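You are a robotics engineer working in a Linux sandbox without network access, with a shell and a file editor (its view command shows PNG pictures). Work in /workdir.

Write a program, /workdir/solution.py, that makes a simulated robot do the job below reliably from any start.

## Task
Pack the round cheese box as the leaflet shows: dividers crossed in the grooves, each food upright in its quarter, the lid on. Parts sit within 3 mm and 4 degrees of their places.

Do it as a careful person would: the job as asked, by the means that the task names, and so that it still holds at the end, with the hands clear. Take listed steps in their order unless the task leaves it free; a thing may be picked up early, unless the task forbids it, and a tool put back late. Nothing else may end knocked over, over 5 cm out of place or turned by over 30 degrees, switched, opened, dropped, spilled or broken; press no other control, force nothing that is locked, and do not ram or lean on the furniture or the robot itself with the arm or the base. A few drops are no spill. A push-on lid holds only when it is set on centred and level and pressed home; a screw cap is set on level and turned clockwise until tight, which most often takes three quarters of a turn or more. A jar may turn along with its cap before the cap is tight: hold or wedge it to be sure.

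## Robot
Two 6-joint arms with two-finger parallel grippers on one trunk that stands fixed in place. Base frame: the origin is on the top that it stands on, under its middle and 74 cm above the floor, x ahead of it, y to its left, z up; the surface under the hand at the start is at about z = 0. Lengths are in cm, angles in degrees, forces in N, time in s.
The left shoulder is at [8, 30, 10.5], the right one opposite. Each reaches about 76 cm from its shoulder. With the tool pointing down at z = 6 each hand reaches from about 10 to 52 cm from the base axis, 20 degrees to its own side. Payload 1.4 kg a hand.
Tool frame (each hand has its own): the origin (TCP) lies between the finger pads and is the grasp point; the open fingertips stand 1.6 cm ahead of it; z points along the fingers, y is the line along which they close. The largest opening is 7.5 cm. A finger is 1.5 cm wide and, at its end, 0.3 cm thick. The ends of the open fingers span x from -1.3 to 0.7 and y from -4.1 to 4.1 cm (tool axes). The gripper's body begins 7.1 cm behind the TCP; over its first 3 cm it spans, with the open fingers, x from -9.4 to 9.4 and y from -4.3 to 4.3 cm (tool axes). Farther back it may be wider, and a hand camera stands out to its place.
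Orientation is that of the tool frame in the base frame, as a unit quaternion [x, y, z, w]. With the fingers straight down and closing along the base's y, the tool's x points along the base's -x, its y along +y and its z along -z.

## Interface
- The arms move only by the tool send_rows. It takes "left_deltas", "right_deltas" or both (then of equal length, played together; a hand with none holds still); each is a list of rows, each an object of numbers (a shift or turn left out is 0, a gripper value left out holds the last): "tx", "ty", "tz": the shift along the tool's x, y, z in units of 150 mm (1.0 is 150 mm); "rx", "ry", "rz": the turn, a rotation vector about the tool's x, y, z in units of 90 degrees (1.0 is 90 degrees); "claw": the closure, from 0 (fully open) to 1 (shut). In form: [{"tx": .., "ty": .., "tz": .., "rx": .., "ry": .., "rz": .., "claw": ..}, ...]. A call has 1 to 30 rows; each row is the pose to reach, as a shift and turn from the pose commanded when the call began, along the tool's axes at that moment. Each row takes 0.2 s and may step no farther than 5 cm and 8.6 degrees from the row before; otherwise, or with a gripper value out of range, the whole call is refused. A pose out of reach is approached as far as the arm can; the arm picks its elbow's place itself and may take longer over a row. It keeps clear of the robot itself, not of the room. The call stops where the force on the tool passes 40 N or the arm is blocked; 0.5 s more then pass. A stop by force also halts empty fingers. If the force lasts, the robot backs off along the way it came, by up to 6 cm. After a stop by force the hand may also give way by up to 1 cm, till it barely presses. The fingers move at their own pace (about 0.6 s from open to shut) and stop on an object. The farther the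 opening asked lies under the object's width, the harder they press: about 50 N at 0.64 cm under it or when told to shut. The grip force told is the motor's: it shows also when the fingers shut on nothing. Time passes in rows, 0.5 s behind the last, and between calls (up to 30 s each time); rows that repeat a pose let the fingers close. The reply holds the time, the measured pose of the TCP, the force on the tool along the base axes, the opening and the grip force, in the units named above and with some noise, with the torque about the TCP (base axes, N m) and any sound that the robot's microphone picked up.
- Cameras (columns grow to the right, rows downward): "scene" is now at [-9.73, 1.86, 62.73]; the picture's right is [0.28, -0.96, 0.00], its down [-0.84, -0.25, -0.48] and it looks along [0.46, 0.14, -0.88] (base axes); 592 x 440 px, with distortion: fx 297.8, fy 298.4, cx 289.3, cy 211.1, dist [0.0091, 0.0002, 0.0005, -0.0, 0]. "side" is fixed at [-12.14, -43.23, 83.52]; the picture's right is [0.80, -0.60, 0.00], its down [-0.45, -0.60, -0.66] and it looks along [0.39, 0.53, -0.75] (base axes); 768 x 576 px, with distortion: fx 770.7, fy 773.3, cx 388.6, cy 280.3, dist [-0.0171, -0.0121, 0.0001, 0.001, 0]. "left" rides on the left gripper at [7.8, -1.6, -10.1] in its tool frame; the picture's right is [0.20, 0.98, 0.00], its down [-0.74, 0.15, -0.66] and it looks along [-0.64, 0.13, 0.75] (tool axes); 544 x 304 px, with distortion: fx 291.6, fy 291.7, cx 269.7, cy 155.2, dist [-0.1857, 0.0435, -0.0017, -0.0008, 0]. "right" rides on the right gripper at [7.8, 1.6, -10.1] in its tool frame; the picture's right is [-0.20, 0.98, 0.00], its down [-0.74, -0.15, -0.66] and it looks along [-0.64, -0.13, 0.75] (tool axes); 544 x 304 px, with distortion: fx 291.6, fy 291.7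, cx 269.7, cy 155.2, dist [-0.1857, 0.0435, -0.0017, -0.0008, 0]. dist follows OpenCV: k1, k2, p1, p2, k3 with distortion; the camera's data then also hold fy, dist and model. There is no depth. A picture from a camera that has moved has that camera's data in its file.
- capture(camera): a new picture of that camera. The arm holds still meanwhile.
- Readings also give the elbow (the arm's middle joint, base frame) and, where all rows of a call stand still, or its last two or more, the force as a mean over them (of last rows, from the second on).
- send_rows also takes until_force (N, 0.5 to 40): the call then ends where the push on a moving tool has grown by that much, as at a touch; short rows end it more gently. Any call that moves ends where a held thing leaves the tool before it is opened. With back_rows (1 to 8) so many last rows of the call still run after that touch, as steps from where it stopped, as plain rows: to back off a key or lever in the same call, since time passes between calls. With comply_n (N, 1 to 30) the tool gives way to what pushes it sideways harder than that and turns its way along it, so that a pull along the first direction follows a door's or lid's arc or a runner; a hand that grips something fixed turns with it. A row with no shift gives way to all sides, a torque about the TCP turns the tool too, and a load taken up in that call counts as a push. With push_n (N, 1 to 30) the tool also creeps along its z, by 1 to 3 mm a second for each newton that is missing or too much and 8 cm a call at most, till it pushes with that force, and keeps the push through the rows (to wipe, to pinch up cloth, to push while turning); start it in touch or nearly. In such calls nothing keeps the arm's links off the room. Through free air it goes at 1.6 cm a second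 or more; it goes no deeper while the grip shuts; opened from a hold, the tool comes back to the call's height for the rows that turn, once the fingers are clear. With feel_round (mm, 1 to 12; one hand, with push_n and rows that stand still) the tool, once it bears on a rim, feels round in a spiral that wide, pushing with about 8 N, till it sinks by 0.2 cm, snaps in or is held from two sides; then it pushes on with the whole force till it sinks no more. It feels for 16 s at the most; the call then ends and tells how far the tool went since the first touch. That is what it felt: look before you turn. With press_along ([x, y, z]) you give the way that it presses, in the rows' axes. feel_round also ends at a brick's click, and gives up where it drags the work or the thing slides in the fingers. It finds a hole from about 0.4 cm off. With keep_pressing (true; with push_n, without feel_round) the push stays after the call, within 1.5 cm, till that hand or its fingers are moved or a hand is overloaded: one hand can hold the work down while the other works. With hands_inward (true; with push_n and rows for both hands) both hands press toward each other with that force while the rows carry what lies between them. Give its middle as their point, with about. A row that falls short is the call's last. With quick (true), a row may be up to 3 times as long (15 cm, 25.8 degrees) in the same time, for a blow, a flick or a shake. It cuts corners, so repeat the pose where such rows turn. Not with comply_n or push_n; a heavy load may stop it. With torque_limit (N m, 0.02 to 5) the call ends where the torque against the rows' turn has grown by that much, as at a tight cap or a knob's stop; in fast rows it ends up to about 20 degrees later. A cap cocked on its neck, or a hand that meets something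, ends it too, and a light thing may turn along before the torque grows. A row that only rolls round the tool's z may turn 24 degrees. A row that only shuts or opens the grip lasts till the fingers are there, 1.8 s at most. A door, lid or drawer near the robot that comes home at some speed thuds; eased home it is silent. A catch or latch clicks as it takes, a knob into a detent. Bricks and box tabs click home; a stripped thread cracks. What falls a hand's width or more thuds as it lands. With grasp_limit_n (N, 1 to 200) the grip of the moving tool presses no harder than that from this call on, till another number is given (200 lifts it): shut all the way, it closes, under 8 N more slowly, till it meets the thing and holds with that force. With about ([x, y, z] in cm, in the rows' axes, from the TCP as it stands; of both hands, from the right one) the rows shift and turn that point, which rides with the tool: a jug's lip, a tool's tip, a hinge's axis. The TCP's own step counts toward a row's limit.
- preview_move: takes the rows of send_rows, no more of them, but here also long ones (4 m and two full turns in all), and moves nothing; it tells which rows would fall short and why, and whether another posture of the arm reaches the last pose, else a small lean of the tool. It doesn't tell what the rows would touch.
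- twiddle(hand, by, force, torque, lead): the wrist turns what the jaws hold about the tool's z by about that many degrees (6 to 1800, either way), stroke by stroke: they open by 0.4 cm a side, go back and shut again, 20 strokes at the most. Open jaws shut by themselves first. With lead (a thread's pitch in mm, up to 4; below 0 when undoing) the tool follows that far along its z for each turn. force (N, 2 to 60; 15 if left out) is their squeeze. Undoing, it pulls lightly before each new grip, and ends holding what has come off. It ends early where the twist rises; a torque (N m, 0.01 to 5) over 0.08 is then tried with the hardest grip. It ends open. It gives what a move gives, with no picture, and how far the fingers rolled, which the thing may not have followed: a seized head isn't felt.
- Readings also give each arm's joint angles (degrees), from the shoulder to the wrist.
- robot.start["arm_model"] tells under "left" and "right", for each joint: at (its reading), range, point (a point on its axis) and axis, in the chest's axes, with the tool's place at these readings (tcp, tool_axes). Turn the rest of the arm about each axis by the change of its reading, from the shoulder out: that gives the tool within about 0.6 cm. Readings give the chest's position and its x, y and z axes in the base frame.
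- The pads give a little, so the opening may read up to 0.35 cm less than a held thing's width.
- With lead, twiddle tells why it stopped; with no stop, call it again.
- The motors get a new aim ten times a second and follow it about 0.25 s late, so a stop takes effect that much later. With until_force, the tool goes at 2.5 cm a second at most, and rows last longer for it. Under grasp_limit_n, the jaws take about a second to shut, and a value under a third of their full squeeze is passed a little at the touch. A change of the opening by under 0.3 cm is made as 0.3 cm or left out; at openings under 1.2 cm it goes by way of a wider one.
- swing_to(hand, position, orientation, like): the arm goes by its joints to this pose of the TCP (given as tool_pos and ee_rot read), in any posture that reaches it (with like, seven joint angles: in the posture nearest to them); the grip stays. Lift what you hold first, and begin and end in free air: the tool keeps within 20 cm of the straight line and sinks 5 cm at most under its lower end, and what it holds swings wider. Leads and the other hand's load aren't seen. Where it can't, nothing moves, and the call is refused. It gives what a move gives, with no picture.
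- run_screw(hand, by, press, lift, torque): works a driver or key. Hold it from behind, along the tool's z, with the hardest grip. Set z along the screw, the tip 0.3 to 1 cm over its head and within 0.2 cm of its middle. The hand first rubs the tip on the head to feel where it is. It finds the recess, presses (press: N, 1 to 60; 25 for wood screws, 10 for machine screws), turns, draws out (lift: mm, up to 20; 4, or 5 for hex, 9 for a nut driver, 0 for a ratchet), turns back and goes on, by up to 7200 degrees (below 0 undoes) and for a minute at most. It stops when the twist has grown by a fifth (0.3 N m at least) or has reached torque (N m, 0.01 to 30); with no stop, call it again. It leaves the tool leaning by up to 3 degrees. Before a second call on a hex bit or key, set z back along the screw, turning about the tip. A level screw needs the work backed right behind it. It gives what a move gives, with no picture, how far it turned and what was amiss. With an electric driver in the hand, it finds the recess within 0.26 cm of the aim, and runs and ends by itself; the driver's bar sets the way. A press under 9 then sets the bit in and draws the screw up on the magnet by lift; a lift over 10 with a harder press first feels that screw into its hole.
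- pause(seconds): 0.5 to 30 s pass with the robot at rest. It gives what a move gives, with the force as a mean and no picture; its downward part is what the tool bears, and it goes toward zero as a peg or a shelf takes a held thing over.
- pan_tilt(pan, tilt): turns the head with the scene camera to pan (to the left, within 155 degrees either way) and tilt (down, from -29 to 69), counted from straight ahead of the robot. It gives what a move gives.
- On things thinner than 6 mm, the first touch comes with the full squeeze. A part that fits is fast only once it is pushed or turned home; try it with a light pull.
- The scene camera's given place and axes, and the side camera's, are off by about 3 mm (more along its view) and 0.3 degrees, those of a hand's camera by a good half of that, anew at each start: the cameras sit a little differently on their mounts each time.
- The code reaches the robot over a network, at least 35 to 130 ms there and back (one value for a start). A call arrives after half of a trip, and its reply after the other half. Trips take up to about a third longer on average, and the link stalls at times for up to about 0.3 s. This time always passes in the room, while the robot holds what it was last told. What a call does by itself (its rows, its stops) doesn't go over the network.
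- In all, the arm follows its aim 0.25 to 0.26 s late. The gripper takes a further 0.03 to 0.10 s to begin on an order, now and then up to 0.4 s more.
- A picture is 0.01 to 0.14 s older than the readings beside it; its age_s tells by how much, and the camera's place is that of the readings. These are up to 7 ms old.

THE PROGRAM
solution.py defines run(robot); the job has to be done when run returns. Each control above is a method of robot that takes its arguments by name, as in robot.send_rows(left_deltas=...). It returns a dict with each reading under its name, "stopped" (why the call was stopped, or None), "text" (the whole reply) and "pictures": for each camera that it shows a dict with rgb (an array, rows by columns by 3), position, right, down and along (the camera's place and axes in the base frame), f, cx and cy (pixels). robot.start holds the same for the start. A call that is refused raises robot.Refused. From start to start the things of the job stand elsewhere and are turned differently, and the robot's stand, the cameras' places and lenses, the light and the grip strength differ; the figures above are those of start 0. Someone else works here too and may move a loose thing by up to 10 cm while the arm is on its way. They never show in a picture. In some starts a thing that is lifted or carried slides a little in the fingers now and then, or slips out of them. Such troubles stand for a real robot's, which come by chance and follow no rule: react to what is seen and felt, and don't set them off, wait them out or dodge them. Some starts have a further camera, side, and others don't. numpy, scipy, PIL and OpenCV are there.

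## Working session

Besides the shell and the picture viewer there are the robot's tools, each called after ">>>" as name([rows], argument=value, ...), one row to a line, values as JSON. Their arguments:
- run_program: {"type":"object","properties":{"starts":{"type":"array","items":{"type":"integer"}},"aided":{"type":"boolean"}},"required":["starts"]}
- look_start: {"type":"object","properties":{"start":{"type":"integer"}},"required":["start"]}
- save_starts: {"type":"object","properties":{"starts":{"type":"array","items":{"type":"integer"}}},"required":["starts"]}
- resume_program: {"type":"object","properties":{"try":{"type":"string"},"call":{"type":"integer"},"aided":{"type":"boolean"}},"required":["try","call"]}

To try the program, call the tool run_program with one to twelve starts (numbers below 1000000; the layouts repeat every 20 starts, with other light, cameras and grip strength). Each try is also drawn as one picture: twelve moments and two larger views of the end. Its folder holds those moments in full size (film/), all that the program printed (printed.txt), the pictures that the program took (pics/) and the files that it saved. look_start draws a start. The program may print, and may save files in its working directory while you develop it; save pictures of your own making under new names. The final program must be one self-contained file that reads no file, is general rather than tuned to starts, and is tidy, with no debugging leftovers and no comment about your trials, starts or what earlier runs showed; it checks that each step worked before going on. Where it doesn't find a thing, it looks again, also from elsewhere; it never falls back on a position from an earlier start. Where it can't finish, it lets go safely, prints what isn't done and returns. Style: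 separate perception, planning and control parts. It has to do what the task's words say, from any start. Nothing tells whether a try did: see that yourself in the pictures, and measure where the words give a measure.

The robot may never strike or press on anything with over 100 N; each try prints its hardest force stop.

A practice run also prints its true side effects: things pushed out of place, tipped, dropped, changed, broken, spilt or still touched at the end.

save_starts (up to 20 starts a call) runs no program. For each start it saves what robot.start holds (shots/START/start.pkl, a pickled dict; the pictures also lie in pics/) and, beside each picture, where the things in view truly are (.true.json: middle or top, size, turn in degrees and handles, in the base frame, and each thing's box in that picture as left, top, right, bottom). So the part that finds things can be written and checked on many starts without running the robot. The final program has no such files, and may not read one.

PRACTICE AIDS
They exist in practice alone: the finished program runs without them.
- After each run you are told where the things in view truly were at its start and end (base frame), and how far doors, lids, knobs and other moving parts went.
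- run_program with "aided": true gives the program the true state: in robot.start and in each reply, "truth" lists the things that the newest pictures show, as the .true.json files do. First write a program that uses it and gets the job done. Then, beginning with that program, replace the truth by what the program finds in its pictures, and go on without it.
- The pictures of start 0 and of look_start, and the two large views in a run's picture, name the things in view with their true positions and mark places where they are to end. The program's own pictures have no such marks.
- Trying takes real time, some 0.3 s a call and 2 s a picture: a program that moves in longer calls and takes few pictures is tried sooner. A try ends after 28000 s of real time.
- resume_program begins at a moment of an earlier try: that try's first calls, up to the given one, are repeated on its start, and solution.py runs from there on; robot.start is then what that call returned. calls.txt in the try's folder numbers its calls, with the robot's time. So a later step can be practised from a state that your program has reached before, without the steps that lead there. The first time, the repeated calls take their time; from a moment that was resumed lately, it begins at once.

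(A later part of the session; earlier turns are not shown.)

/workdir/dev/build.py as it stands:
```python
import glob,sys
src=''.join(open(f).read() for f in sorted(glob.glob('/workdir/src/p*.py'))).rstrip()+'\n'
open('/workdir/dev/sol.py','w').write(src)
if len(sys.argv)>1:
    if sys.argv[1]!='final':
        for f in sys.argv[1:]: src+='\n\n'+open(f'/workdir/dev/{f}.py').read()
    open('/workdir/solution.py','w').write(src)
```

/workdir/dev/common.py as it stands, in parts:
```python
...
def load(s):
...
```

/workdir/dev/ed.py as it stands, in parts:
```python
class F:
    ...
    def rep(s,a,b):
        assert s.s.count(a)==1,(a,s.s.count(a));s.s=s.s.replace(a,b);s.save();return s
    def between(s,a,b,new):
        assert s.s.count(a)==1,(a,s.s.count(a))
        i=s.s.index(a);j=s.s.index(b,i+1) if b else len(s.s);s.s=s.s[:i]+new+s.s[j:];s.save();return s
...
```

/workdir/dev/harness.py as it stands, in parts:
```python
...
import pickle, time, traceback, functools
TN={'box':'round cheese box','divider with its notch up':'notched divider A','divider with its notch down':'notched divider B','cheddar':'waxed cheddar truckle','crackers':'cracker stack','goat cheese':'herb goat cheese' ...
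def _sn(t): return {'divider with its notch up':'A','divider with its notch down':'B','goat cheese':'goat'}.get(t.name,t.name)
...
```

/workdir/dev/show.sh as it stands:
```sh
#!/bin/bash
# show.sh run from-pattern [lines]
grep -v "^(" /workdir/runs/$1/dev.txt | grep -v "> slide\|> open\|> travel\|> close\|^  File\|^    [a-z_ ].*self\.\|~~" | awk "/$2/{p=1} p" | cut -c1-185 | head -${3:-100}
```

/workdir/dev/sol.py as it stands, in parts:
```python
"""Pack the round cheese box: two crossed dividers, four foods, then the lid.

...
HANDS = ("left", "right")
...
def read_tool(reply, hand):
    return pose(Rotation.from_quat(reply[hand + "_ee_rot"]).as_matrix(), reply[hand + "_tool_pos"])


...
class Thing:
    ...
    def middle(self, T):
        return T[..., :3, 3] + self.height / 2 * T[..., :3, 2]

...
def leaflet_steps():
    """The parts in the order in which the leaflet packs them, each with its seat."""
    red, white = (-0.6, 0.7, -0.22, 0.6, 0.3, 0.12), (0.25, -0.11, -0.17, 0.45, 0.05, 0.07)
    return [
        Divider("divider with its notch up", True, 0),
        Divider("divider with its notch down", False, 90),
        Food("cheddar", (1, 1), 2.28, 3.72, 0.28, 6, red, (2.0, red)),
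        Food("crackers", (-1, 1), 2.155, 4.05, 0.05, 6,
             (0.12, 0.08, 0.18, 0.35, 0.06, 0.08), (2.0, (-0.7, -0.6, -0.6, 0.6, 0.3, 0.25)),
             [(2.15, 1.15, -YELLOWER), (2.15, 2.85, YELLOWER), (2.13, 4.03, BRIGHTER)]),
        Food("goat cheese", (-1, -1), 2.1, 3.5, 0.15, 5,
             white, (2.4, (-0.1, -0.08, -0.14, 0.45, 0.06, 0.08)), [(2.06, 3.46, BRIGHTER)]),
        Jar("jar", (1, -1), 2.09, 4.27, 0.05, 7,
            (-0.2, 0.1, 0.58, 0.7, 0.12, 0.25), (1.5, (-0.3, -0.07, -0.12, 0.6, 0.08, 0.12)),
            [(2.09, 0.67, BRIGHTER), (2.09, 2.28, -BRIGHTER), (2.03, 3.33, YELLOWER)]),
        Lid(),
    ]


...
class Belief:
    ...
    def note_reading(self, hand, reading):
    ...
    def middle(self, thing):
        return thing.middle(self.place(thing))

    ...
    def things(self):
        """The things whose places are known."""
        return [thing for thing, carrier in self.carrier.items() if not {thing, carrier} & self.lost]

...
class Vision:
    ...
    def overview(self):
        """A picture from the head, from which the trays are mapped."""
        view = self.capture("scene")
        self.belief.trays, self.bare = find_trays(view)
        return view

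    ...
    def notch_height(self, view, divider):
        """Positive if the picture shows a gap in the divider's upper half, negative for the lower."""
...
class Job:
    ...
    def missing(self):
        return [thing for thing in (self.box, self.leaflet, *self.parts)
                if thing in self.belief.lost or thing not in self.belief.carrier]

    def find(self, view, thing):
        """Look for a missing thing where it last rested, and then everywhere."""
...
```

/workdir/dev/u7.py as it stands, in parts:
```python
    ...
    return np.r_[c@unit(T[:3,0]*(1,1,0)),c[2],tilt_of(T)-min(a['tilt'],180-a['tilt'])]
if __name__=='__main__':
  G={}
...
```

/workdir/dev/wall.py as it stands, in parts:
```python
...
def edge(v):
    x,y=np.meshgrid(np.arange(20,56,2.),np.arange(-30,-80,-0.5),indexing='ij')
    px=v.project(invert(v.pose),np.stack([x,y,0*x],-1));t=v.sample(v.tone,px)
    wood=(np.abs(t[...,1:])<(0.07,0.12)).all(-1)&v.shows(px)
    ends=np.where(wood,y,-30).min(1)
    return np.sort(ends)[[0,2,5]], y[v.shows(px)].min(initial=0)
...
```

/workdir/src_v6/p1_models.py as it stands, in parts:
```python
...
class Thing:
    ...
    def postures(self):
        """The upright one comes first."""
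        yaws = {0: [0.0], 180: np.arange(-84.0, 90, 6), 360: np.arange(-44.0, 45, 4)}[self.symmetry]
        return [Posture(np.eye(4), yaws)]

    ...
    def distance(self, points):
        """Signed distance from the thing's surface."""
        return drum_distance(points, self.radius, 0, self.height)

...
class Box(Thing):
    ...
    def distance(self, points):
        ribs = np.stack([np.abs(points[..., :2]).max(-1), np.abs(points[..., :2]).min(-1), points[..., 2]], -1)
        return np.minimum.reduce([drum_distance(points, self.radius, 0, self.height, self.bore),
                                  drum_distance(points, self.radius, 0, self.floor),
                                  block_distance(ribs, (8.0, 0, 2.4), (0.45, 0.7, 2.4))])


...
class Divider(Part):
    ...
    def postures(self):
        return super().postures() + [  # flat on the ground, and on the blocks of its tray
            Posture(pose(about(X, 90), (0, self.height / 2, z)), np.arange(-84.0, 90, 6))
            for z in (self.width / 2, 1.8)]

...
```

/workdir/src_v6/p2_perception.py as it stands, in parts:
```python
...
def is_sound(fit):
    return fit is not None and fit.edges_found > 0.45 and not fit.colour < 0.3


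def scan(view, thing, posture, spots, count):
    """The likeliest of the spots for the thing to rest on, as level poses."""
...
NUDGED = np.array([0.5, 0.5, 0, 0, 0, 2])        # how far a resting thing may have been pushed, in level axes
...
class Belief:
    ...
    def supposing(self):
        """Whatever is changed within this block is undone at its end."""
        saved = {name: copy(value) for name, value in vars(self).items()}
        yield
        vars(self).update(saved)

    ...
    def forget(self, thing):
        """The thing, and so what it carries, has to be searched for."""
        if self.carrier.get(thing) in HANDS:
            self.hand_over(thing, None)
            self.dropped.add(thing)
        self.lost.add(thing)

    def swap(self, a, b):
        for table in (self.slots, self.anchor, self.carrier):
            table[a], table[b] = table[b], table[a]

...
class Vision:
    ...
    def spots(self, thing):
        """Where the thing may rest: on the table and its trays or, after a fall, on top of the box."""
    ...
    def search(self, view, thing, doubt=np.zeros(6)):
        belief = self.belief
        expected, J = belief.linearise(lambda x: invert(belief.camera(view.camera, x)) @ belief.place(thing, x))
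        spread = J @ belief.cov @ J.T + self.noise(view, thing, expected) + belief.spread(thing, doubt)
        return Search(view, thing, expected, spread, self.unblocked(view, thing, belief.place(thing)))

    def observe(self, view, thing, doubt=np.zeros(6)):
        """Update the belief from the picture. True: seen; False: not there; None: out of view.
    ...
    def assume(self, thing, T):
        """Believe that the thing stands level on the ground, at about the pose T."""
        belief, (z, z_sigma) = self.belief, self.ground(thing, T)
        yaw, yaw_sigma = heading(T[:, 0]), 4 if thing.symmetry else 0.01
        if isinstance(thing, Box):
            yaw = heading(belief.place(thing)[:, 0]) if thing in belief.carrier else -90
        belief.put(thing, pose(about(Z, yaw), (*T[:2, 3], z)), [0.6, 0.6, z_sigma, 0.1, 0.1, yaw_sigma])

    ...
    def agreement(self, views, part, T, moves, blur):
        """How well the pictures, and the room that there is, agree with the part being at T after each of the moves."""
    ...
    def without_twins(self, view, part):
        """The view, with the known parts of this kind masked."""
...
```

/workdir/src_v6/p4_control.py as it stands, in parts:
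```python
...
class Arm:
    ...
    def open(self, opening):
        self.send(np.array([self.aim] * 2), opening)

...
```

View /workdir/dev/m0.png

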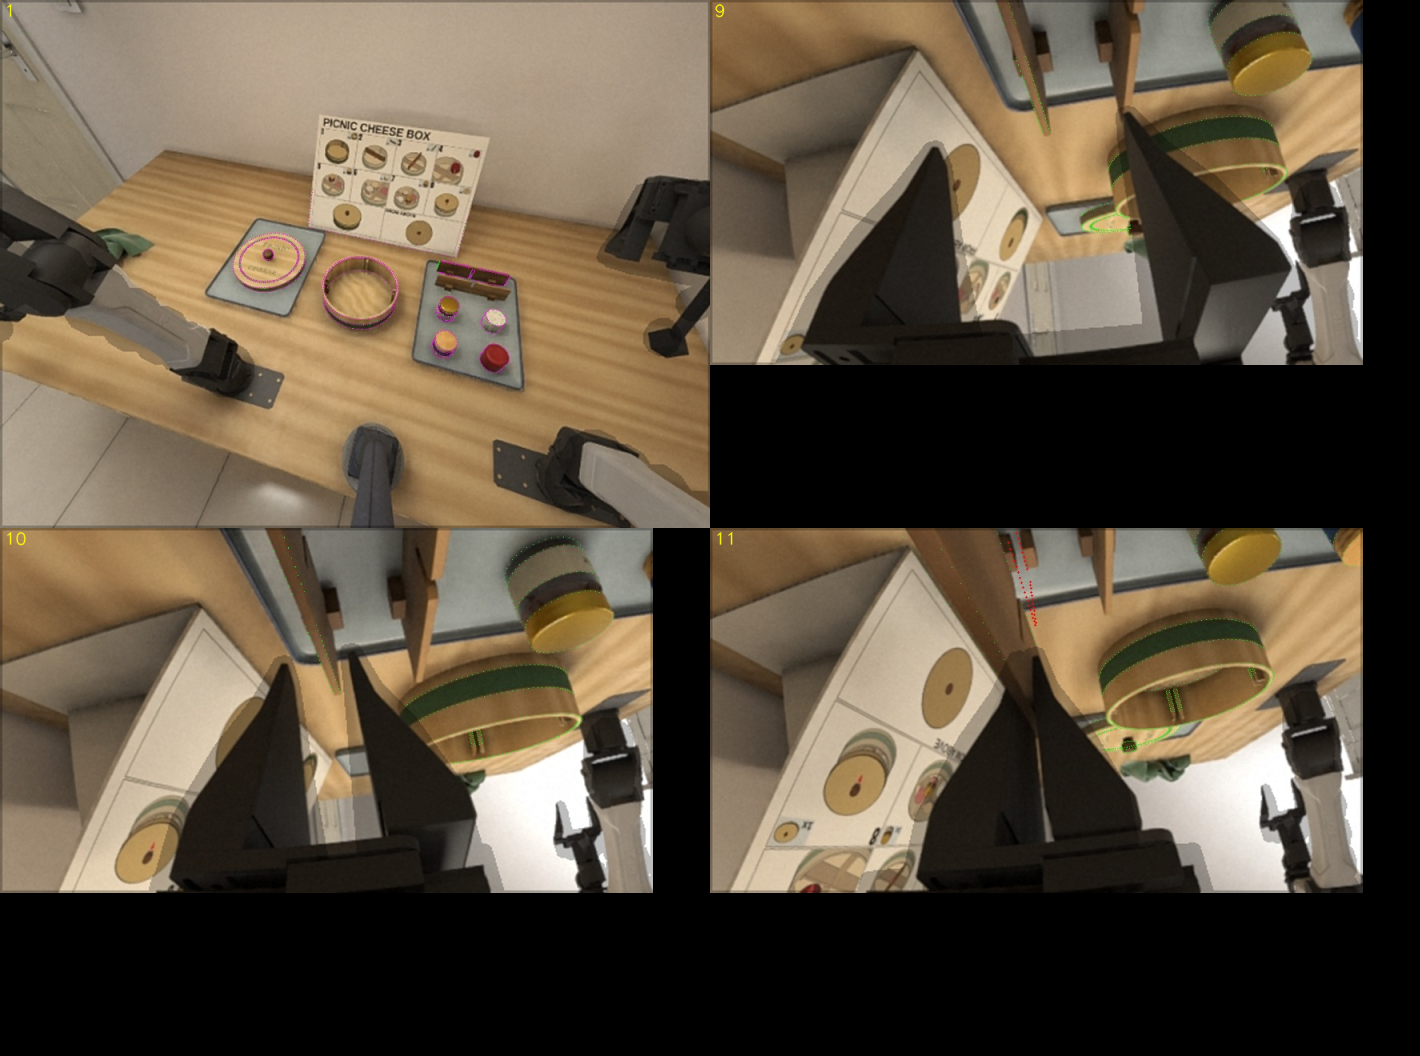

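```bash
cd /workdir/dev; cat ed.py; cat common.py | head -40; ls ../runs | wc -l; ls ../runs | cut -d_ -f1 | sort | uniq -c | tr '\n' ' '; df -h /workdir | tail -1
cat > d1.py <<'EOF'
"collect the first parked scene picture of each run"
import pickle,glob,os
out={}
for f in sorted(glob.glob('/workdir/runs/*/log.pkl')):
    run=f.split('/')[-2]
    if int(run[:3])<10: continue
    s=int(run.split('start')[1])
    if s in out: continue
    try: log=pickle.load(open(f,'rb'))
    except Exception as e: continue
    k=next((i for i,(n,a,o) in enumerate(log) if n=='capture' and a.get('camera')=='scene'),None)
    if k is None or k>8: continue
    truth=None
    for n,a,o in log[:k+1]:
        if o.get('truth'): truth=o['truth']
    out[s]=(run,log[0][2],log[k-1][2],log[k][2],truth)
pickle.dump(out,open('/tmp/first.pkl','wb'));print(len(out),sorted(out))
EOF
python d1.py
```

```text
class F:
    def __init__(s,n):
        import glob
        s.p=glob.glob(f'/workdir/src/p{n}*.py')[0] if isinstance(n,int) else n;s.s=open(s.p).read()
    def rep(s,a,b):
        assert s.s.count(a)==1,(a,s.s.count(a));s.s=s.s.replace(a,b);s.save();return s
    def between(s,a,b,new):
        assert s.s.count(a)==1,(a,s.s.count(a))
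        i=s.s.index(a);j=s.s.index(b,i+1) if b else len(s.s);s.s=s.s[:i]+new+s.s[j:];s.save();return s
    def save(s): open(s.p,'w').write(s.s)
import json,pickle,numpy as np,cv2
def load(s):
    d=pickle.load(open(f'/workdir/shots/{s}/start.pkl','rb'))
    th={}
    for c in d['pictures']:
        for x in json.load(open(f'/workdir/shots/{s}/pics/000_{c}.true.json'))['things']:
            n=x['name']
            if n=='notched divider': n+=' A' if x['tilt']<90 else ' B'
            th[n]=x
    return d,th
def proj(p,P):
    P=np.asarray(P,float)
    R=np.array([p['right'],p['down'],p['along']])
    q=(P-np.array(p['position']))@R.T
    x=q[...,0]/q[...,2];y=q[...,1]/q[...,2]
    k1,k2,p1,p2,k3=p['dist']
    r2=x*x+y*y;k=1+k1*r2+k2*r2*r2+k3*r2**3
    xd=x*k+2*p1*x*y+p2*(r2+2*x*x);yd=y*k+p1*(r2+2*y*y)+2*p2*x*y
    return np.stack([xd*p['f']+p['cx'],yd*p['fy']+p['cy']],-1)
def warp(p,O,U,V,w,h):
    g=np.array(O)+np.arange(w)[None,:,None]*np.array(U)+np.arange(h)[:,None,None]*np.array(V)
    uv=proj(p,g).astype(np.float32)
    return cv2.remap(p['rgb'],uv[...,0],uv[...,1],cv2.INTER_CUBIC)
def logpics(run):
    "list of (picture dict, camera name, last reading dict, truth)"
    l=pickle.load(open(f'/workdir/runs/{run}/log.pkl','rb'));out=[];last=l[0][2]
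    for n,k,o in l[1:]:
        if 'time' in o: last=o
        if n=='capture':
            for c,p in o['pictures'].items(): out.append((p,c,last,o.get('truth')))
    return l[0][2],out
def grid(im,x0,y0,k,step=1):
    im=np.ascontiguousarray(im)
    for x in range(int(np.ceil(x0)),int(x0+im.shape[1]*k)+1,step):
        c=int(round((x-x0)/k));o=im.copy();cv2.line(o,(c,0),(c,im.shape[0]),(0,255,255),1);im=cv2.addWeighted(o,.6 if x==0 else .25,im,.4 if x==0 else .75,0);cv2.putText(im,str(x),(c+2,12),0,.4,(0,255,0),1)
    for y in range(int(np.ceil(y0)),int(y0+im.shape[0]*k)+1,step):
        c=int(round((y-y0)/k));o=im.copy();cv2.line(o,(0,c),(im.shape[1],c),(0,255,255),1);im=cv2.addWeighted(o,.6 if y==0 else .25,im,.4 if y==0 else .75,0);cv2.putText(im,str(y),(2,c-2),0,.4,(0,255,0),1)
    return im
103
      1 002       1 003       3 004       1 005       1 006       1 007       1 008       1 009       1 010       3 011      12 012       4 013       3 014       6 015       8 016       6 017      12 018       6 019       6 020       8 021       6 022      12 023 /dev/vda        252G  9.7G   72G  12% /
64 [21, 25, 32, 40, 42, 43, 44, 46, 47, 48, 49, 50, 51, 53, 54, 60, 61, 62, 63, 64, 65, 66, 67, 102, 104, 105, 107, 108, 109, 110, 111, 112, 113, 115, 116, 117, 118, 119, 120, 121, 122, 123, 124, 125, 126, 127, 128, 129, 130, 131, 140, 149, 150, 151, 152, 153, 154, 155, 156, 157, 158, 159, 167, 168]
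```

```bash
cd /workdir/dev; python build.py; cat > d2.py <<'EOF'
"discovery bench on the first parked scene pictures"
import pickle,sys,time,numpy as np,sol
from sol import *
D=pickle.load(open('/tmp/first.pkl','rb'))
TN={'box':'round cheese box','divider with its notch up':'notched divider A','divider with its notch down':'notched divider B','cheddar':'waxed cheddar truckle','crackers':'cracker stack','goat cheese':'herb goat cheese','jar':'fig chutney jar','lid':'round box lid','leaflet':'picnic cheese box leaflet'}
def truths(truth):
    th={}
    for x in (truth['things'] if isinstance(truth,dict) else truth or []):
        n=x['name']
        if n=='notched divider': n+=' A' if x['tilt']<90 else ' B'
        th[n]=x
    return th
def setup(s,seed=0):
    run,start,last,cap,truth=D[s]
    class R:
        Refused=Exception
        def capture(self,camera): return cap
    R.start=start
    job=Job(R());job.vision.random=np.random.default_rng(seed)
    for h in HANDS: job.belief.note_reading(h,read_tool(last,h))
    return job,job.vision.overview(),truths(truth)
if __name__=='__main__':
  k,n,seeds=map(int,sys.argv[1:4])
  for s in sorted(D)[k::n]:
    for seed in range(seeds):
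        job,view,th=setup(s,seed);t0=time.process_time()
        for t in job.missing(): job.find(view,t)
        B=job.belief
        bad=[(t.name,np.round(B.middle(t)-th[TN[t.name]]['centre'],1)) for t in B.things() if TN[t.name] in th and t is not job.leaflet and np.linalg.norm((B.middle(t)-th[TN[t.name]]['centre'])[:2])>1.5]
        print(s,seed,'notch',[round(float(job.vision.notch_height(view,d)),2) for d in job.dividers if d in B.things()],'missing',[t.name for t in job.missing()],bad,'' if th else 'no truth','%.1fs'%(time.process_time()-t0),flush=True)
EOF
(OMP_NUM_THREADS=1 python d2.py 0 2 1 > /tmp/a.txt &  OMP_NUM_THREADS=1 python d2.py 1 2 1 > /tmp/b.txt; wait); cat /tmp/a.txt /tmp/b.txt | sort -n
```

```text
21 0 notch [0.1, -0.2] missing [] []  6.1s
25 0 notch [0.22, -0.2] missing [] []  6.0s
32 0 notch [0.26, -0.34] missing [] []  6.1s
40 0 notch [0.15, -0.19] missing [] []  5.5s
42 0 notch [0.2, -0.28] missing [] []  5.4s
43 0 notch [0.15, -0.32] missing [] []  5.1s
44 0 notch [0.24, -0.32] missing [] []  5.0s
46 0 notch [0.15, -0.18] missing [] []  5.4s
47 0 notch [0.18, -0.36] missing [] []  6.2s
48 0 notch [0.18, -0.39] missing [] []  5.6s
49 0 notch [0.17, -0.24] missing [] []  5.4s
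50 0 notch [0.22, -0.21] missing [] []  5.7s
51 0 notch [0.18, -0.31] missing [] []  5.9s
53 0 notch [0.19, -0.19] missing [] []  5.5s
54 0 notch [0.18, -0.23] missing [] []  5.8s
60 0 notch [0.26, -0.29] missing [] []  5.7s
61 0 notch [0.09, -0.27] missing [] []  5.6s
62 0 notch [0.24, -0.28] missing [] []  5.6s
63 0 notch [0.2, -0.21] missing [] []  5.3s
64 0 notch [-0.28, -0.28] missing [] [('divider with its notch up', array([ 5.1,  0. , -0. ]))]  5.1s
65 0 notch [0.15, -0.27] missing [] []  5.6s
66 0 notch [0.2, -0.3] missing [] []  5.3s
67 0 notch [0.2, -0.2] missing [] []  5.5s
102 0 notch [0.16, -0.21] missing [] []  5.1s
104 0 notch [0.19, -0.31] missing [] []  5.7s
105 0 notch [0.24, -0.26] missing [] []  5.7s
107 0 notch [0.25, -0.35] missing [] []  4.6s
108 0 notch [0.17, -0.39] missing [] []  4.9s
109 0 notch [0.2, -0.24] missing [] []  4.9s
110 0 notch [0.23, -0.31] missing [] []  5.5s
111 0 notch [0.16, -0.26] missing [] []  5.4s
112 0 notch [0.18, -0.25] missing [] []  5.5s
113 0 notch [0.24, -0.25] missing [] []  6.0s
115 0 notch [0.23, -0.29] missing [] []  5.5s
116 0 notch [0.26, -0.27] missing [] []  5.7s
117 0 notch [0.18, -0.27] missing [] []  5.2s
118 0 notch [0.23, -0.32] missing [] []  5.1s
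119 0 notch [0.19, -0.33] missing [] []  4.8s
120 0 notch [0.22, -0.21] missing [] []  5.5s
121 0 notch [0.1, -0.2] missing [] []  4.7s
122 0 notch [0.16, -0.25] missing [] []  4.9s
123 0 notch [0.25, -0.29] missing [] []  5.5s
124 0 notch [0.18, -0.24] missing [] []  5.4s
125 0 notch [0.13, -0.26] missing [] []  4.8s
126 0 notch [0.2, -0.27] missing [] []  5.6s
127 0 notch [0.22, -0.28] missing [] []  4.6s
128 0 notch [0.18, -0.19] missing [] []  5.3s
129 0 notch [0.19, -0.24] missing [] []  5.7s
130 0 notch [0.19, -0.26] missing [] []  5.2s
131 0 notch [0.24, -0.31] missing [] []  5.4s
140 0 notch [0.14, -0.27] missing [] []  5.1s
149 0 notch [0.23, -0.21] missing [] []  5.6s
150 0 notch [0.24, -0.3] missing [] []  5.4s
151 0 notch [0.19, -0.27] missing [] []  5.4s
152 0 notch [0.21, -0.35] missing [] []  6.3s
153 0 notch [0.26, -0.27] missing [] []  5.3s
154 0 notch [0.24, -0.36] missing [] []  5.8s
155 0 notch [0.21, -0.28] missing [] []  5.6s
156 0 notch [-0.28, -0.28] missing [] [('divider with its notch up', array([ 4.8,  0.4, -0. ]))]  5.6s
157 0 notch [0.23, -0.31] missing [] []  5.5s
158 0 notch [0.19, -0.36] missing [] []  5.0s
159 0 notch [0.19, -0.23] missing [] []  5.5s
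167 0 notch [0.2, -0.32] missing [] []  5.7s
168 0 notch [0.2, -0.31] missing [] []  5.4s
```

```bash
cd /workdir/dev; cat > edit13.py <<'EOF'
from ed import F
F(2).between('''    def discover(self, view, thing):''','''    def agreement(self''','''    def is_plausible(self, view, thing):
        """It stands clear of the other things and, if it is a divider, shows its notch on the right edge."""
        if isinstance(thing, Divider) and self.notch_sign(view, thing) < 0.04:
            return False
        return self.belief.distance(self.belief.middle(thing)[None], [thing])[0] > 0.3 * thing.height

    def discover(self, view, thing):
        """Look for the thing standing wherever no known thing does; False if it isn't there."""
        belief, options = self.belief, []
        count = 12 if isinstance(thing, Divider) else 5
        for T in scan(self.without_twins(view, thing), thing, thing.postures()[0], self.spots(thing), count):
            with belief.supposing():
                self.assume(thing, T)
                fit = self.search(view, thing).run(self.random)
                if is_sound(fit):
                    self.assume(thing, view.pose @ fit.pose)
                    options += [fit] * bool(self.is_plausible(view, thing))
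        if options:
            self.assume(thing, view.pose @ max(options, key=fit_merit).pose)
            if not (self.observe(view, thing, NUDGED / 10) and self.is_plausible(view, thing)):
                belief.forget(thing)
        return thing in belief.things()

''')
F(2).rep('''    def without_twins(self, view, part):
        """The view, with the known parts of this kind masked."""''','''    def without_twins(self, view, thing):
        """The view, with the known things of this kind masked."""''').rep("if type(other) is type(part) and other is not part:","if type(other) is type(thing) and other is not thing:")
F(2).rep('''    def notch_height(self, view, divider):
        """Positive if the picture shows a gap in the divider's upper half, negative for the lower."""''','''    def notch_sign(self, view, divider):
        """Positive if the picture shows a gap in that half of the divider where its notch should be."""''')
F(2).rep('''        return (gap[3:].mean(0).max() - gap[:3].mean(0).max()) * squareness

    def tell_dividers_apart(self, view, up, down):
        if self.notch_height(view, up) < self.notch_height(view, down):
            self.belief.swap(up, down)
''','''        return (gap[3:].mean(0).max() - gap[:3].mean(0).max()) * squareness * (1 if divider.notch_up else -1)
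''').rep("if (sum(self.notch_height(view, divider) for view in views) > 0) != divider.notch_up:","if sum(self.notch_sign(view, divider) for view in views) < 0:")
F(2).rep('''    def swap(self, a, b):
        for table in (self.slots, self.anchor, self.carrier):
            table[a], table[b] = table[b], table[a]

''','')
F(5).rep('''        elif vision.discover(view, thing):
            if thing is self.box:
                self.box.grooves_known = False
                self.calibrated.clear()
            if thing in self.dividers and all(divider in belief.things() for divider in self.dividers):
                vision.tell_dividers_apart(view, *self.dividers)
''','''        elif vision.discover(view, thing) and thing is self.box:
            self.box.grooves_known = False
            self.calibrated.clear()
''')
EOF
python edit13.py; python build.py; sed -i 's/notch_height/notch_sign/' d2.py
(OMP_NUM_THREADS=1 python d2.py 0 2 2 > /tmp/a.txt &  OMP_NUM_THREADS=1 python d2.py 1 2 2 > /tmp/b.txt; wait); cat /tmp/a.txt /tmp/b.txt | sort -n | awk '{print}' | grep -v "missing \[\] \[\]"; cat /tmp/a.txt /tmp/b.txt | wc -l; cat /tmp/a.txt /tmp/b.txt | sort -k4,4 | head -8
```

```text
128
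61 0 notch [0.09, 0.27] missing [] []  6.5s
61 1 notch [0.09, 0.27] missing [] []  6.9s
121 0 notch [0.1, 0.2] missing [] []  6.9s
121 1 notch [0.1, 0.2] missing [] []  6.7s
21 0 notch [0.1, 0.2] missing [] []  7.9s
21 1 notch [0.1, 0.2] missing [] []  7.2s
125 0 notch [0.14, 0.26] missing [] []  6.7s
125 1 notch [0.14, 0.26] missing [] []  6.4s
```

```bash
cd /workdir/dev; cat > edit13.py <<'EOF'
from ed import F
F(2).rep('''                    options += [fit] * bool(self.is_plausible(view, thing))
''','''                    if self.is_plausible(view, thing):
                        options.append(fit)
''').rep('''            if not (self.observe(view, thing, NUDGED / 10) and self.is_plausible(view, thing)):
                belief.forget(thing)
        return thing in belief.things()
''','''            self.observe(view, thing, NUDGED / 10)
        return bool(options)
''')
EOF
python edit13.py; python build.py; grep -n "SETBACK\|PACKED" ../runs/023_start151/dev.txt | cut -c1-170; ./show.sh 023_start151 SETBACK 50; cat ../runs/023_start151/printed.txt
```

```text
180: PACKED A [0.00 0.00 0.00] est [0.00 0.00 2.70] tilt0.0 yaw0.0 err [-0.00 -0.10 0.00] tilt0
264: PACKED B [0.00 0.00 0.00] est [0.00 -0.00 2.70] tilt0.0 yaw90.0 err [-0.00 -0.10 0.00] tilt180
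321: PACKED cheddar [0.22 -0.00 0.00] est [3.09 3.10 2.36] tilt0.0 err [-0.01 -0.01 -0.03] tilt0
377: PACKED crackers [0.03 0.00 0.01] est [-3.23 3.23 2.53] tilt0.0 err [-0.01 0.04 -0.08] tilt0
452: PACKED goat [0.01 0.00 0.02] est [-3.25 -3.24 2.25] tilt0.0 err [-0.07 -0.01 -0.05] tilt0
478:   SETBACK the right hand was stopped: stopped in row 9 (right hand): the held thing left the tool; the commanded pose is now the measured one
574: PACKED jar [0.03 0.01 0.00] est [3.22 -3.23 2.64] tilt0.0 err [-0.02 0.06 -0.05] tilt0
664: PACKED cheddar [0.14 0.00 0.01] est [3.18 3.13 2.36] tilt0.0 err [-0.01 -0.09 -0.04] tilt0
752: PACKED lid [0.14 0.01 0.50] est [-0.07 -0.11 6.51] tilt0.5 err [-0.08 -0.09 0.11] tilt0
   SETBACK the right hand was stopped: stopped in row 9 (right hand): the held thing left the tool; the commanded pose is now the measured one
> work
 > withdraw
 > survey
   #170 t306 r 15 rows   rd [30.04 -29.39 30.39]y-3.6 p51.4 r5.7 F [-0 0 0] w 0.0 32.0  
  PIC 64 scene #171
    obs jar ok n107 q0.67 c0.91 off [0.20 -0.89 0.53] [-0.2 0.0 -0.0] est [22.77 3.59 2.50] tilt0.1 err [0.04 0.24 -0.05] tilt0
    obs jar ok n107 q0.67 c0.91 off [0.20 -0.89 0.53] [-0.2 0.0 -0.0] est [22.77 3.59 2.50] tilt0.1 err [0.04 0.24 -0.05] tilt0
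    LOCATE jar [29.68 -5.80 2.53][0.00 -0.00 1.00] est [22.77 3.59 2.50] tilt0.1 err [0.04 0.24 -0.05] tilt0
 > pack jar
  > pick jar
   > examine jar
    PIC 65 scene #172
     #173 t312 r 19 rows  0.0 rd [25.94 -3.09 13.20]y-27.1 p2.7 r2.3 F [-1 -2 -1] w 7.5 0.1  
    PIC 66 right #174
     #175 t319 r 30 rows  0.0 rd [29.42 -10.55 14.99]y103.0 p8.1 r0.9 F [-0 2 1] w 7.5 0.1  
    PIC 67 right #176
     #177 t322 r 8 rows  0.0 rd [27.11 -11.28 14.56]y77.9 p12.7 r1.8 F [1 1 1] w 7.5 0.0  
    PIC 68 right #178
     #179 t326 r 15 rows  0.0 rd [22.69 -6.69 14.40]y18.1 p11.2 r3.5 F [0 0 0] w 7.5 0.0  
    PIC 69 right #180
      obs jar ok n104 q0.94 c0.94 off [-0.06 0.07 0.18] [-0.0 0.1 0.0] est [22.77 3.50 2.51] tilt0.2 err [0.04 0.16 -0.05] tilt0
      obs jar ok n104 q0.94 c0.94 off [-0.06 0.07 0.18] [-0.0 0.1 0.0] est [22.77 3.50 2.51] tilt0.2 err [0.04 0.16 -0.05] tilt0
      LOCATE jar [29.59 -5.81 2.54][0.00 -0.00 1.00] est [22.77 3.50 2.51] tilt0.2 err [0.04 0.16 -0.05] tilt0
     #181 t334 r 13 rows  0.0 rd [26.87 -9.19 9.33]y63.2 p27.3 r3.1 F [1 -0 0] w 7.5 0.0  
    PIC 70 right #182
      obs jar ok n101 q0.95 c0.92 off [-0.00 -0.09 0.16] [0.1 0.0 0.0] est [22.75 3.50 2.52] tilt0.2 err [0.02 0.15 -0.04] tilt0
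   > take jar right [-1.08 0.00 4.42]y0.0 p25.0 r0.0  4.118465479613329
     #183 t339 r 7 rows  0.0 rd [28.31 -5.77 9.24]y44.2 p26.6 r3.7 F [-1 -2 0] w 7.5 0.1  
    PIC 71 right #184
      obs lid FAIL n139 q0.40 c0.55 off [0.00 0.03 -0.07] [0.0 0.0 -0.0] est [-22.68 -1.21 2.44] tilt0.1 err [0.09 -0.16 -0.00] tilt0
      obs jar ok n87 q0.90 c0.94 off [-0.09 0.06 0.11] [-0.1 0.1 0.0] est [22.74 3.48 2.53] tilt0.2 err [0.01 0.13 -0.03] tilt0
     #185 t341 r 4 rows  0.2293333333333334 rd [28.21 -6.00 7.22]y44.2 p26.4 r3.8 F [-0 1 0] w 5.7 0.1  
    PIC 72 right #186
      obs lid FAIL n90 q0.44 c0.61 off [-0.01 -0.00 -0.06] [-0.1 -0.1 0.0] est [-22.68 -1.21 2.44] tilt0.1 err [0.09 -0.16 -0.00] tilt0
      obs jar ok n101 q0.94 c0.93 off [-0.06 0.01 0.09] [0.1 -0.1 0.0] est [22.73 3.47 2.53] tilt0.2 err [0.00 0.12 -0.03] tilt0
    > settle [28.82 -6.56 7.04]y47.0 p25.0 r0.0 0.19999999999999996
      settled [-0.00 0.00 -0.15] [-0.1 0.1 -0.1]
     #187 t343 r 6 rows   rd [28.18 -5.95 5.15]y44.3 p26.6 r3.7 F [-0 0 1] w 5.7 0.0  
    > settle [28.82 -6.56 4.84]y47.0 p25.0 r0.0 0.13
      settled [-0.06 -0.02 0.03] [-0.1 -0.2 -0.1]
     #188 t346 r 7 rows {'grasp_limit_n': 7} 1.0 rd [28.12 -5.96 4.97]y44.2 p26.2 r3.7 F [1 0 2] w 4.05 7.2  
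     #189 t347 r 1 rows   rd [28.12 -5.96 4.97]y44.2 p26.2 r3.7 F [1 1 1] w 4.05 7.6  
   #190 t350 r 10 rows   rd [27.91 -6.20 12.66]y44.1 p25.1 r3.7 F [-0 -1 -2] w 4.05 8.1  
  PIC 73 right #191
    obs jar ok n78 q0.94 c0.82 off [-0.04 0.04 0.09] [-0.2 -0.4 0.0] est [22.92 3.23 10.16] tilt0.9 err [0.05 0.19 0.00] tilt1
  > place_food jar [0.00 0.00 0.00]y-45.0 p0.0 r180.0
   > carry jar [24.17 14.12 0.50]y-138.9 p0.2 r-180.0 box
     #192 t354 r 16 rows   rd [22.30 13.76 13.20]y38.3 p24.6 r4.0 F [-1 -3 -2] w 4.05 8.2  
    PIC 74 right #193
Setback: the right hand was stopped: stopped in row 9 (right hand): the held thing left the tool; the commanded pose is now the measured one
A 0.00/0.00/0.0 B 0.00/0.00/0.0 ch 0.22/-0.00/0.0 cr 0.03/0.00/0.0 go 0.01/0.00/0.0 ja 0.03/0.01/0.0 ch 0.14/0.00/0.0 li 0.14/0.01/0.5 t488 cpu80 pics100 calls265
```

```bash
cd /workdir/dev; cat st.py; for r in ../runs/023_*; do echo $r; cat $r/printed.txt | tail -1 | cut -c1-250; done
```

```text
import re,glob,sys,collections,numpy as np
D=collections.defaultdict(list)
for f in sorted(sum([glob.glob('/workdir/runs/%s*/dev.txt'%p) for p in sys.argv[1:]],[])):
    cam=None;ctx=''
    for l in open(f):
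        m=re.match(r'\s*PIC (\d+) (\w+)',l)
        if m: cam='scene' if m[2]=='scene' else 'hand';pic=m[1]
        m=re.match(r'\s*obs (\w+) (ok|FAIL) n(\d+) q([\d.]+) c([\w.]+)',l)
        if m: D[m[1],cam].append((m[2]=='ok',int(m[3]),float(m[4]),float(m[5]),f.split('/')[3]+':'+pic))
for k in sorted(D):
    a=np.array([x[:4] for x in D[k]]);ok=a[:,0]>0
    print(k,'n',len(a),'fail',(~ok).sum(),'q%',np.percentile(a[ok,2],[1,5,50]).round(2),'c%',np.nanpercentile(a[ok,3],[1,5,50]).round(2),'| colour-only fails',[(x[2],x[3],x[4]) for x in D[k] if not x[0] and x[2]>.55 and x[3]<.3][:3], sum(1 for x in D[k] if not x[0] and x[2]>.55 and x[3]<.3))
../runs/023_start150
A 0.00/-0.00/0.0 B 0.00/0.00/0.0 ch 0.19/0.00/0.0 cr 0.06/0.01/0.0 go 0.06/0.01/0.0 ja 0.14/0.00/0.0 ch 0.17/0.00/0.0 li 0.03/0.02/0.3 t463 cpu66 pics86 calls239
../runs/023_start151
A 0.00/0.00/0.0 B 0.00/0.00/0.0 ch 0.22/-0.00/0.0 cr 0.03/0.00/0.0 go 0.01/0.00/0.0 ja 0.03/0.01/0.0 ch 0.14/0.00/0.0 li 0.14/0.01/0.5 t488 cpu80 pics100 calls265
../runs/023_start152
A 0.00/0.00/0.0 B 0.00/0.00/0.0 ch 0.16/0.00/0.0 cr 0.06/0.01/0.0 go 0.06/0.00/0.0 ja 0.16/0.00/0.0 li 0.05/0.02/0.3 t359 cpu49 pics76 calls193
../runs/023_start153
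A 0.00/0.00/0.0 B 0.00/-0.00/0.0 ch 0.18/-0.00/0.0 cr 0.08/0.00/0.0 go 0.03/0.00/0.0 ja 0.09/0.00/0.0 li 0.13/0.04/0.6 t379 cpu53 pics76 calls199
../runs/023_start154
A 0.00/-0.00/0.0 B 0.00/-0.00/0.0 ch 0.13/-0.00/0.0 cr 0.02/0.00/0.0 go 0.05/0.01/0.0 ja 0.05/0.01/0.0 go 0.09/0.00/0.0 li 0.08/-0.02/0.4 t460 cpu66 pics86 calls241
../runs/023_start155
A 0.00/0.00/0.0 B 0.00/0.00/0.0 ch 0.13/0.00/0.0 cr 0.11/0.01/0.0 go 0.07/0.00/0.0 ja 0.11/0.00/0.0 li 0.15/-0.01/0.3 t414 cpu59 pics80 calls225
../runs/023_start156
A 0.00/-0.00/0.0 t974 cpu152 pics290 calls668
../runs/023_start157
A 0.00/-0.00/0.0 B 0.00/0.00/0.0 ch 0.22/0.00/0.0 cr 0.23/0.01/0.0 go 0.06/0.00/0.0 ja 0.17/0.00/0.0 ch 0.09/0.00/0.0 cr 0.00/0.01/0.0 li 0.16/0.04/0.3 t509 cpu70 pics93 calls276
../runs/023_start158
A 0.00/0.00/0.0 B 0.00/0.00/0.0 ch 0.27/-0.00/0.0 cr 0.06/0.00/0.0 go 0.01/0.00/0.0 ja 0.06/0.01/0.0 ch 0.11/0.00/0.0 li 0.06/-0.02/0.6 t387 cpu60 pics87 calls215
../runs/023_start159
A 0.00/-0.00/0.0 B 0.00/-0.00/0.0 ch 0.10/0.00/0.0 cr 0.07/0.00/0.0 go 0.09/0.00/0.0 ja 0.09/0.00/0.0 li 0.15/-0.00/0.4 t347 cpu49 pics77 calls196
../runs/023_start167
A 0.00/-0.00/0.0 B 0.00/-0.00/0.0 ch 0.12/0.00/0.0 cr 0.07/0.00/0.0 go 0.12/0.00/0.0 ja 0.21/0.01/0.0 ja 0.04/0.01/0.0 li 0.13/-0.02/0.4 t406 cpu60 pics87 calls230
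../runs/023_start168
A 0.00/-0.00/0.0 B 0.00/-0.00/0.0 ch 0.06/0.01/0.0 cr 0.06/0.01/0.0 go 0.10/0.00/0.0 ja 0.09/0.01/0.0 li 0.23/0.10/0.4 t410 cpu56 pics76 calls203
```

```bash
cd /workdir/dev; cat > fin.py <<'EOF'
"true final offsets from the logs of aided runs"
import pickle,glob,sys,numpy as np
for f in sorted(sum([glob.glob(f'/workdir/runs/{p}*/log.pkl') for p in sys.argv[1:]],[])):
    log=pickle.load(open(f,'rb'));th={};first={}
    for n,a,o in log:
        t=o.get('truth')
        for x in (t['things'] if isinstance(t,dict) else t or []):
            n=x['name']
            if n=='notched divider': n+=' A' if x['tilt']<90 else ' B'
            th[n]=x;first.setdefault(n,x)
    b=th['round cheese box'];c,s=np.cos(np.radians(b['yaw'])),np.sin(np.radians(b['yaw']));R=np.array([[c,-s,0],[s,c,0],[0,0,1]])
    out=[]
    for n,k,seat in (('notched divider A','A',(0,0,2.7)),('notched divider B','B',(0,0,2.7)),('waxed cheddar truckle','ch',(3.25,3.25,2.4)),('cracker stack','cr',(-3.25,3.25,2.6)),('herb goat cheese','go',(-3.25,-3.25,2.3)),('fig chutney jar','ja',(3.25,-3.25,2.7)),('round box lid','li',(0,0,6.4))):
        if n in th:
            d=(np.array(th[n]['centre'])-np.array(b['centre'])*(1,1,0))@R-seat
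            out.append('%s %.2f,%.2f,%.1f/%d'%(k,*d,th[n]['tilt']%180))
    print(f.split('/')[3][4:],' | '.join(out),'box moved %.1f'%np.linalg.norm(np.subtract(b['centre'],first['round cheese box']['centre'])))
EOF
python fin.py 023
```

```text
start150 A 0.04,0.09,0.0/0 | B 0.04,0.09,0.0/179 | ch -0.04,-0.05,0.0/0 | cr 0.05,-0.04,0.0/0 | go 0.18,0.10,0.0/0 | ja -0.05,0.04,0.0/0 | li 0.17,0.15,0.0/0 box moved 5.9
start151 A -0.11,0.09,0.0/0 | B -0.01,0.10,0.0/0 | ch -0.07,-0.02,0.0/0 | cr 0.01,0.03,0.0/0 | go 0.17,0.03,0.0/0 | ja -0.01,-0.03,0.0/0 | li 0.00,0.00,0.0/0 box moved 0.0
start152 A 0.00,0.00,0.0/0 | B 0.00,0.00,0.0/0 | ch 0.03,-0.12,0.0/0 | cr 0.12,0.03,0.0/0 | go -0.05,-0.07,0.0/0 | ja -0.02,0.06,0.0/0 | li 0.00,0.00,0.0/0 box moved 0.0
start153 A 0.01,0.10,0.0/0 | B 0.01,0.10,0.0/0 | ch -0.16,-0.01,0.0/0 | cr 0.02,0.04,0.0/0 | go 0.16,0.01,0.0/0 | ja -0.01,0.16,0.0/0 | li 0.01,0.10,0.0/0 box moved 0.1
start154 A -0.01,0.10,0.0/0 | B 0.09,0.11,0.0/0 | ch -0.02,-0.03,0.0/0 | cr 0.13,-0.01,0.0/0 | go -0.08,0.02,0.0/0 | ja 0.07,0.03,0.0/0 | li 0.09,0.11,0.0/0 box moved 0.1
start155 A 0.00,0.00,0.0/0 | B 0.00,0.00,0.0/0 | ch -0.04,-0.15,0.0/0 | cr -0.17,0.01,0.0/0 | go 0.08,-0.05,0.0/0 | ja 0.05,0.08,0.0/0 | li 0.00,0.00,0.0/0 box moved 0.0
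start156 A 9.89,7.47,3.0/33 | B -0.20,0.02,0.0/0 | ch 26.24,-13.86,-0.1/0 | cr 22.78,-12.99,-0.1/0 | go 33.50,1.31,-0.1/0 | ja 17.03,2.18,-0.1/0 | li -24.60,5.67,-4.0/0 box moved 0.4
start157 A -0.10,0.10,0.0/0 | B 0.00,0.10,0.0/179 | ch -0.13,0.14,0.0/0 | cr -0.04,0.07,0.0/0 | go 0.04,0.06,0.0/0 | ja -0.16,0.14,0.0/0 | li -0.10,0.10,0.0/0 box moved 0.1
start158 A 0.00,0.00,0.0/0 | B 0.02,-0.10,0.0/0 | ch -0.10,-0.09,0.0/0 | cr 0.19,-0.08,0.0/0 | go -0.08,-0.05,0.0/0 | ja 0.03,0.02,0.0/0 | li 0.00,0.00,0.0/0 box moved 0.0
start159 A 0.01,-0.10,0.0/0 | B 0.01,-0.10,0.0/0 | ch -0.01,-0.16,0.0/0 | cr 0.16,-0.11,0.0/0 | go 0.03,-0.14,0.0/0 | ja -0.05,-0.08,0.0/0 | li 0.01,-0.10,0.0/0 box moved 0.0
start167 A 0.08,0.12,0.0/0 | B 0.08,0.12,0.0/0 | ch -0.02,0.03,0.0/0 | cr 0.07,0.00,0.0/0 | go -0.00,0.07,0.0/0 | ja 0.03,0.02,0.0/0 | li 0.00,0.00,0.0/0 box moved 0.0
start168 A 0.00,0.00,0.0/0 | B 0.02,0.10,0.0/0 | ch -0.00,-0.02,0.0/0 | cr 0.02,-0.00,0.0/0 | go 0.10,0.00,0.0/0 | ja -0.02,0.00,0.0/0 | li 0.00,0.00,0.0/0 box moved 0.1
```

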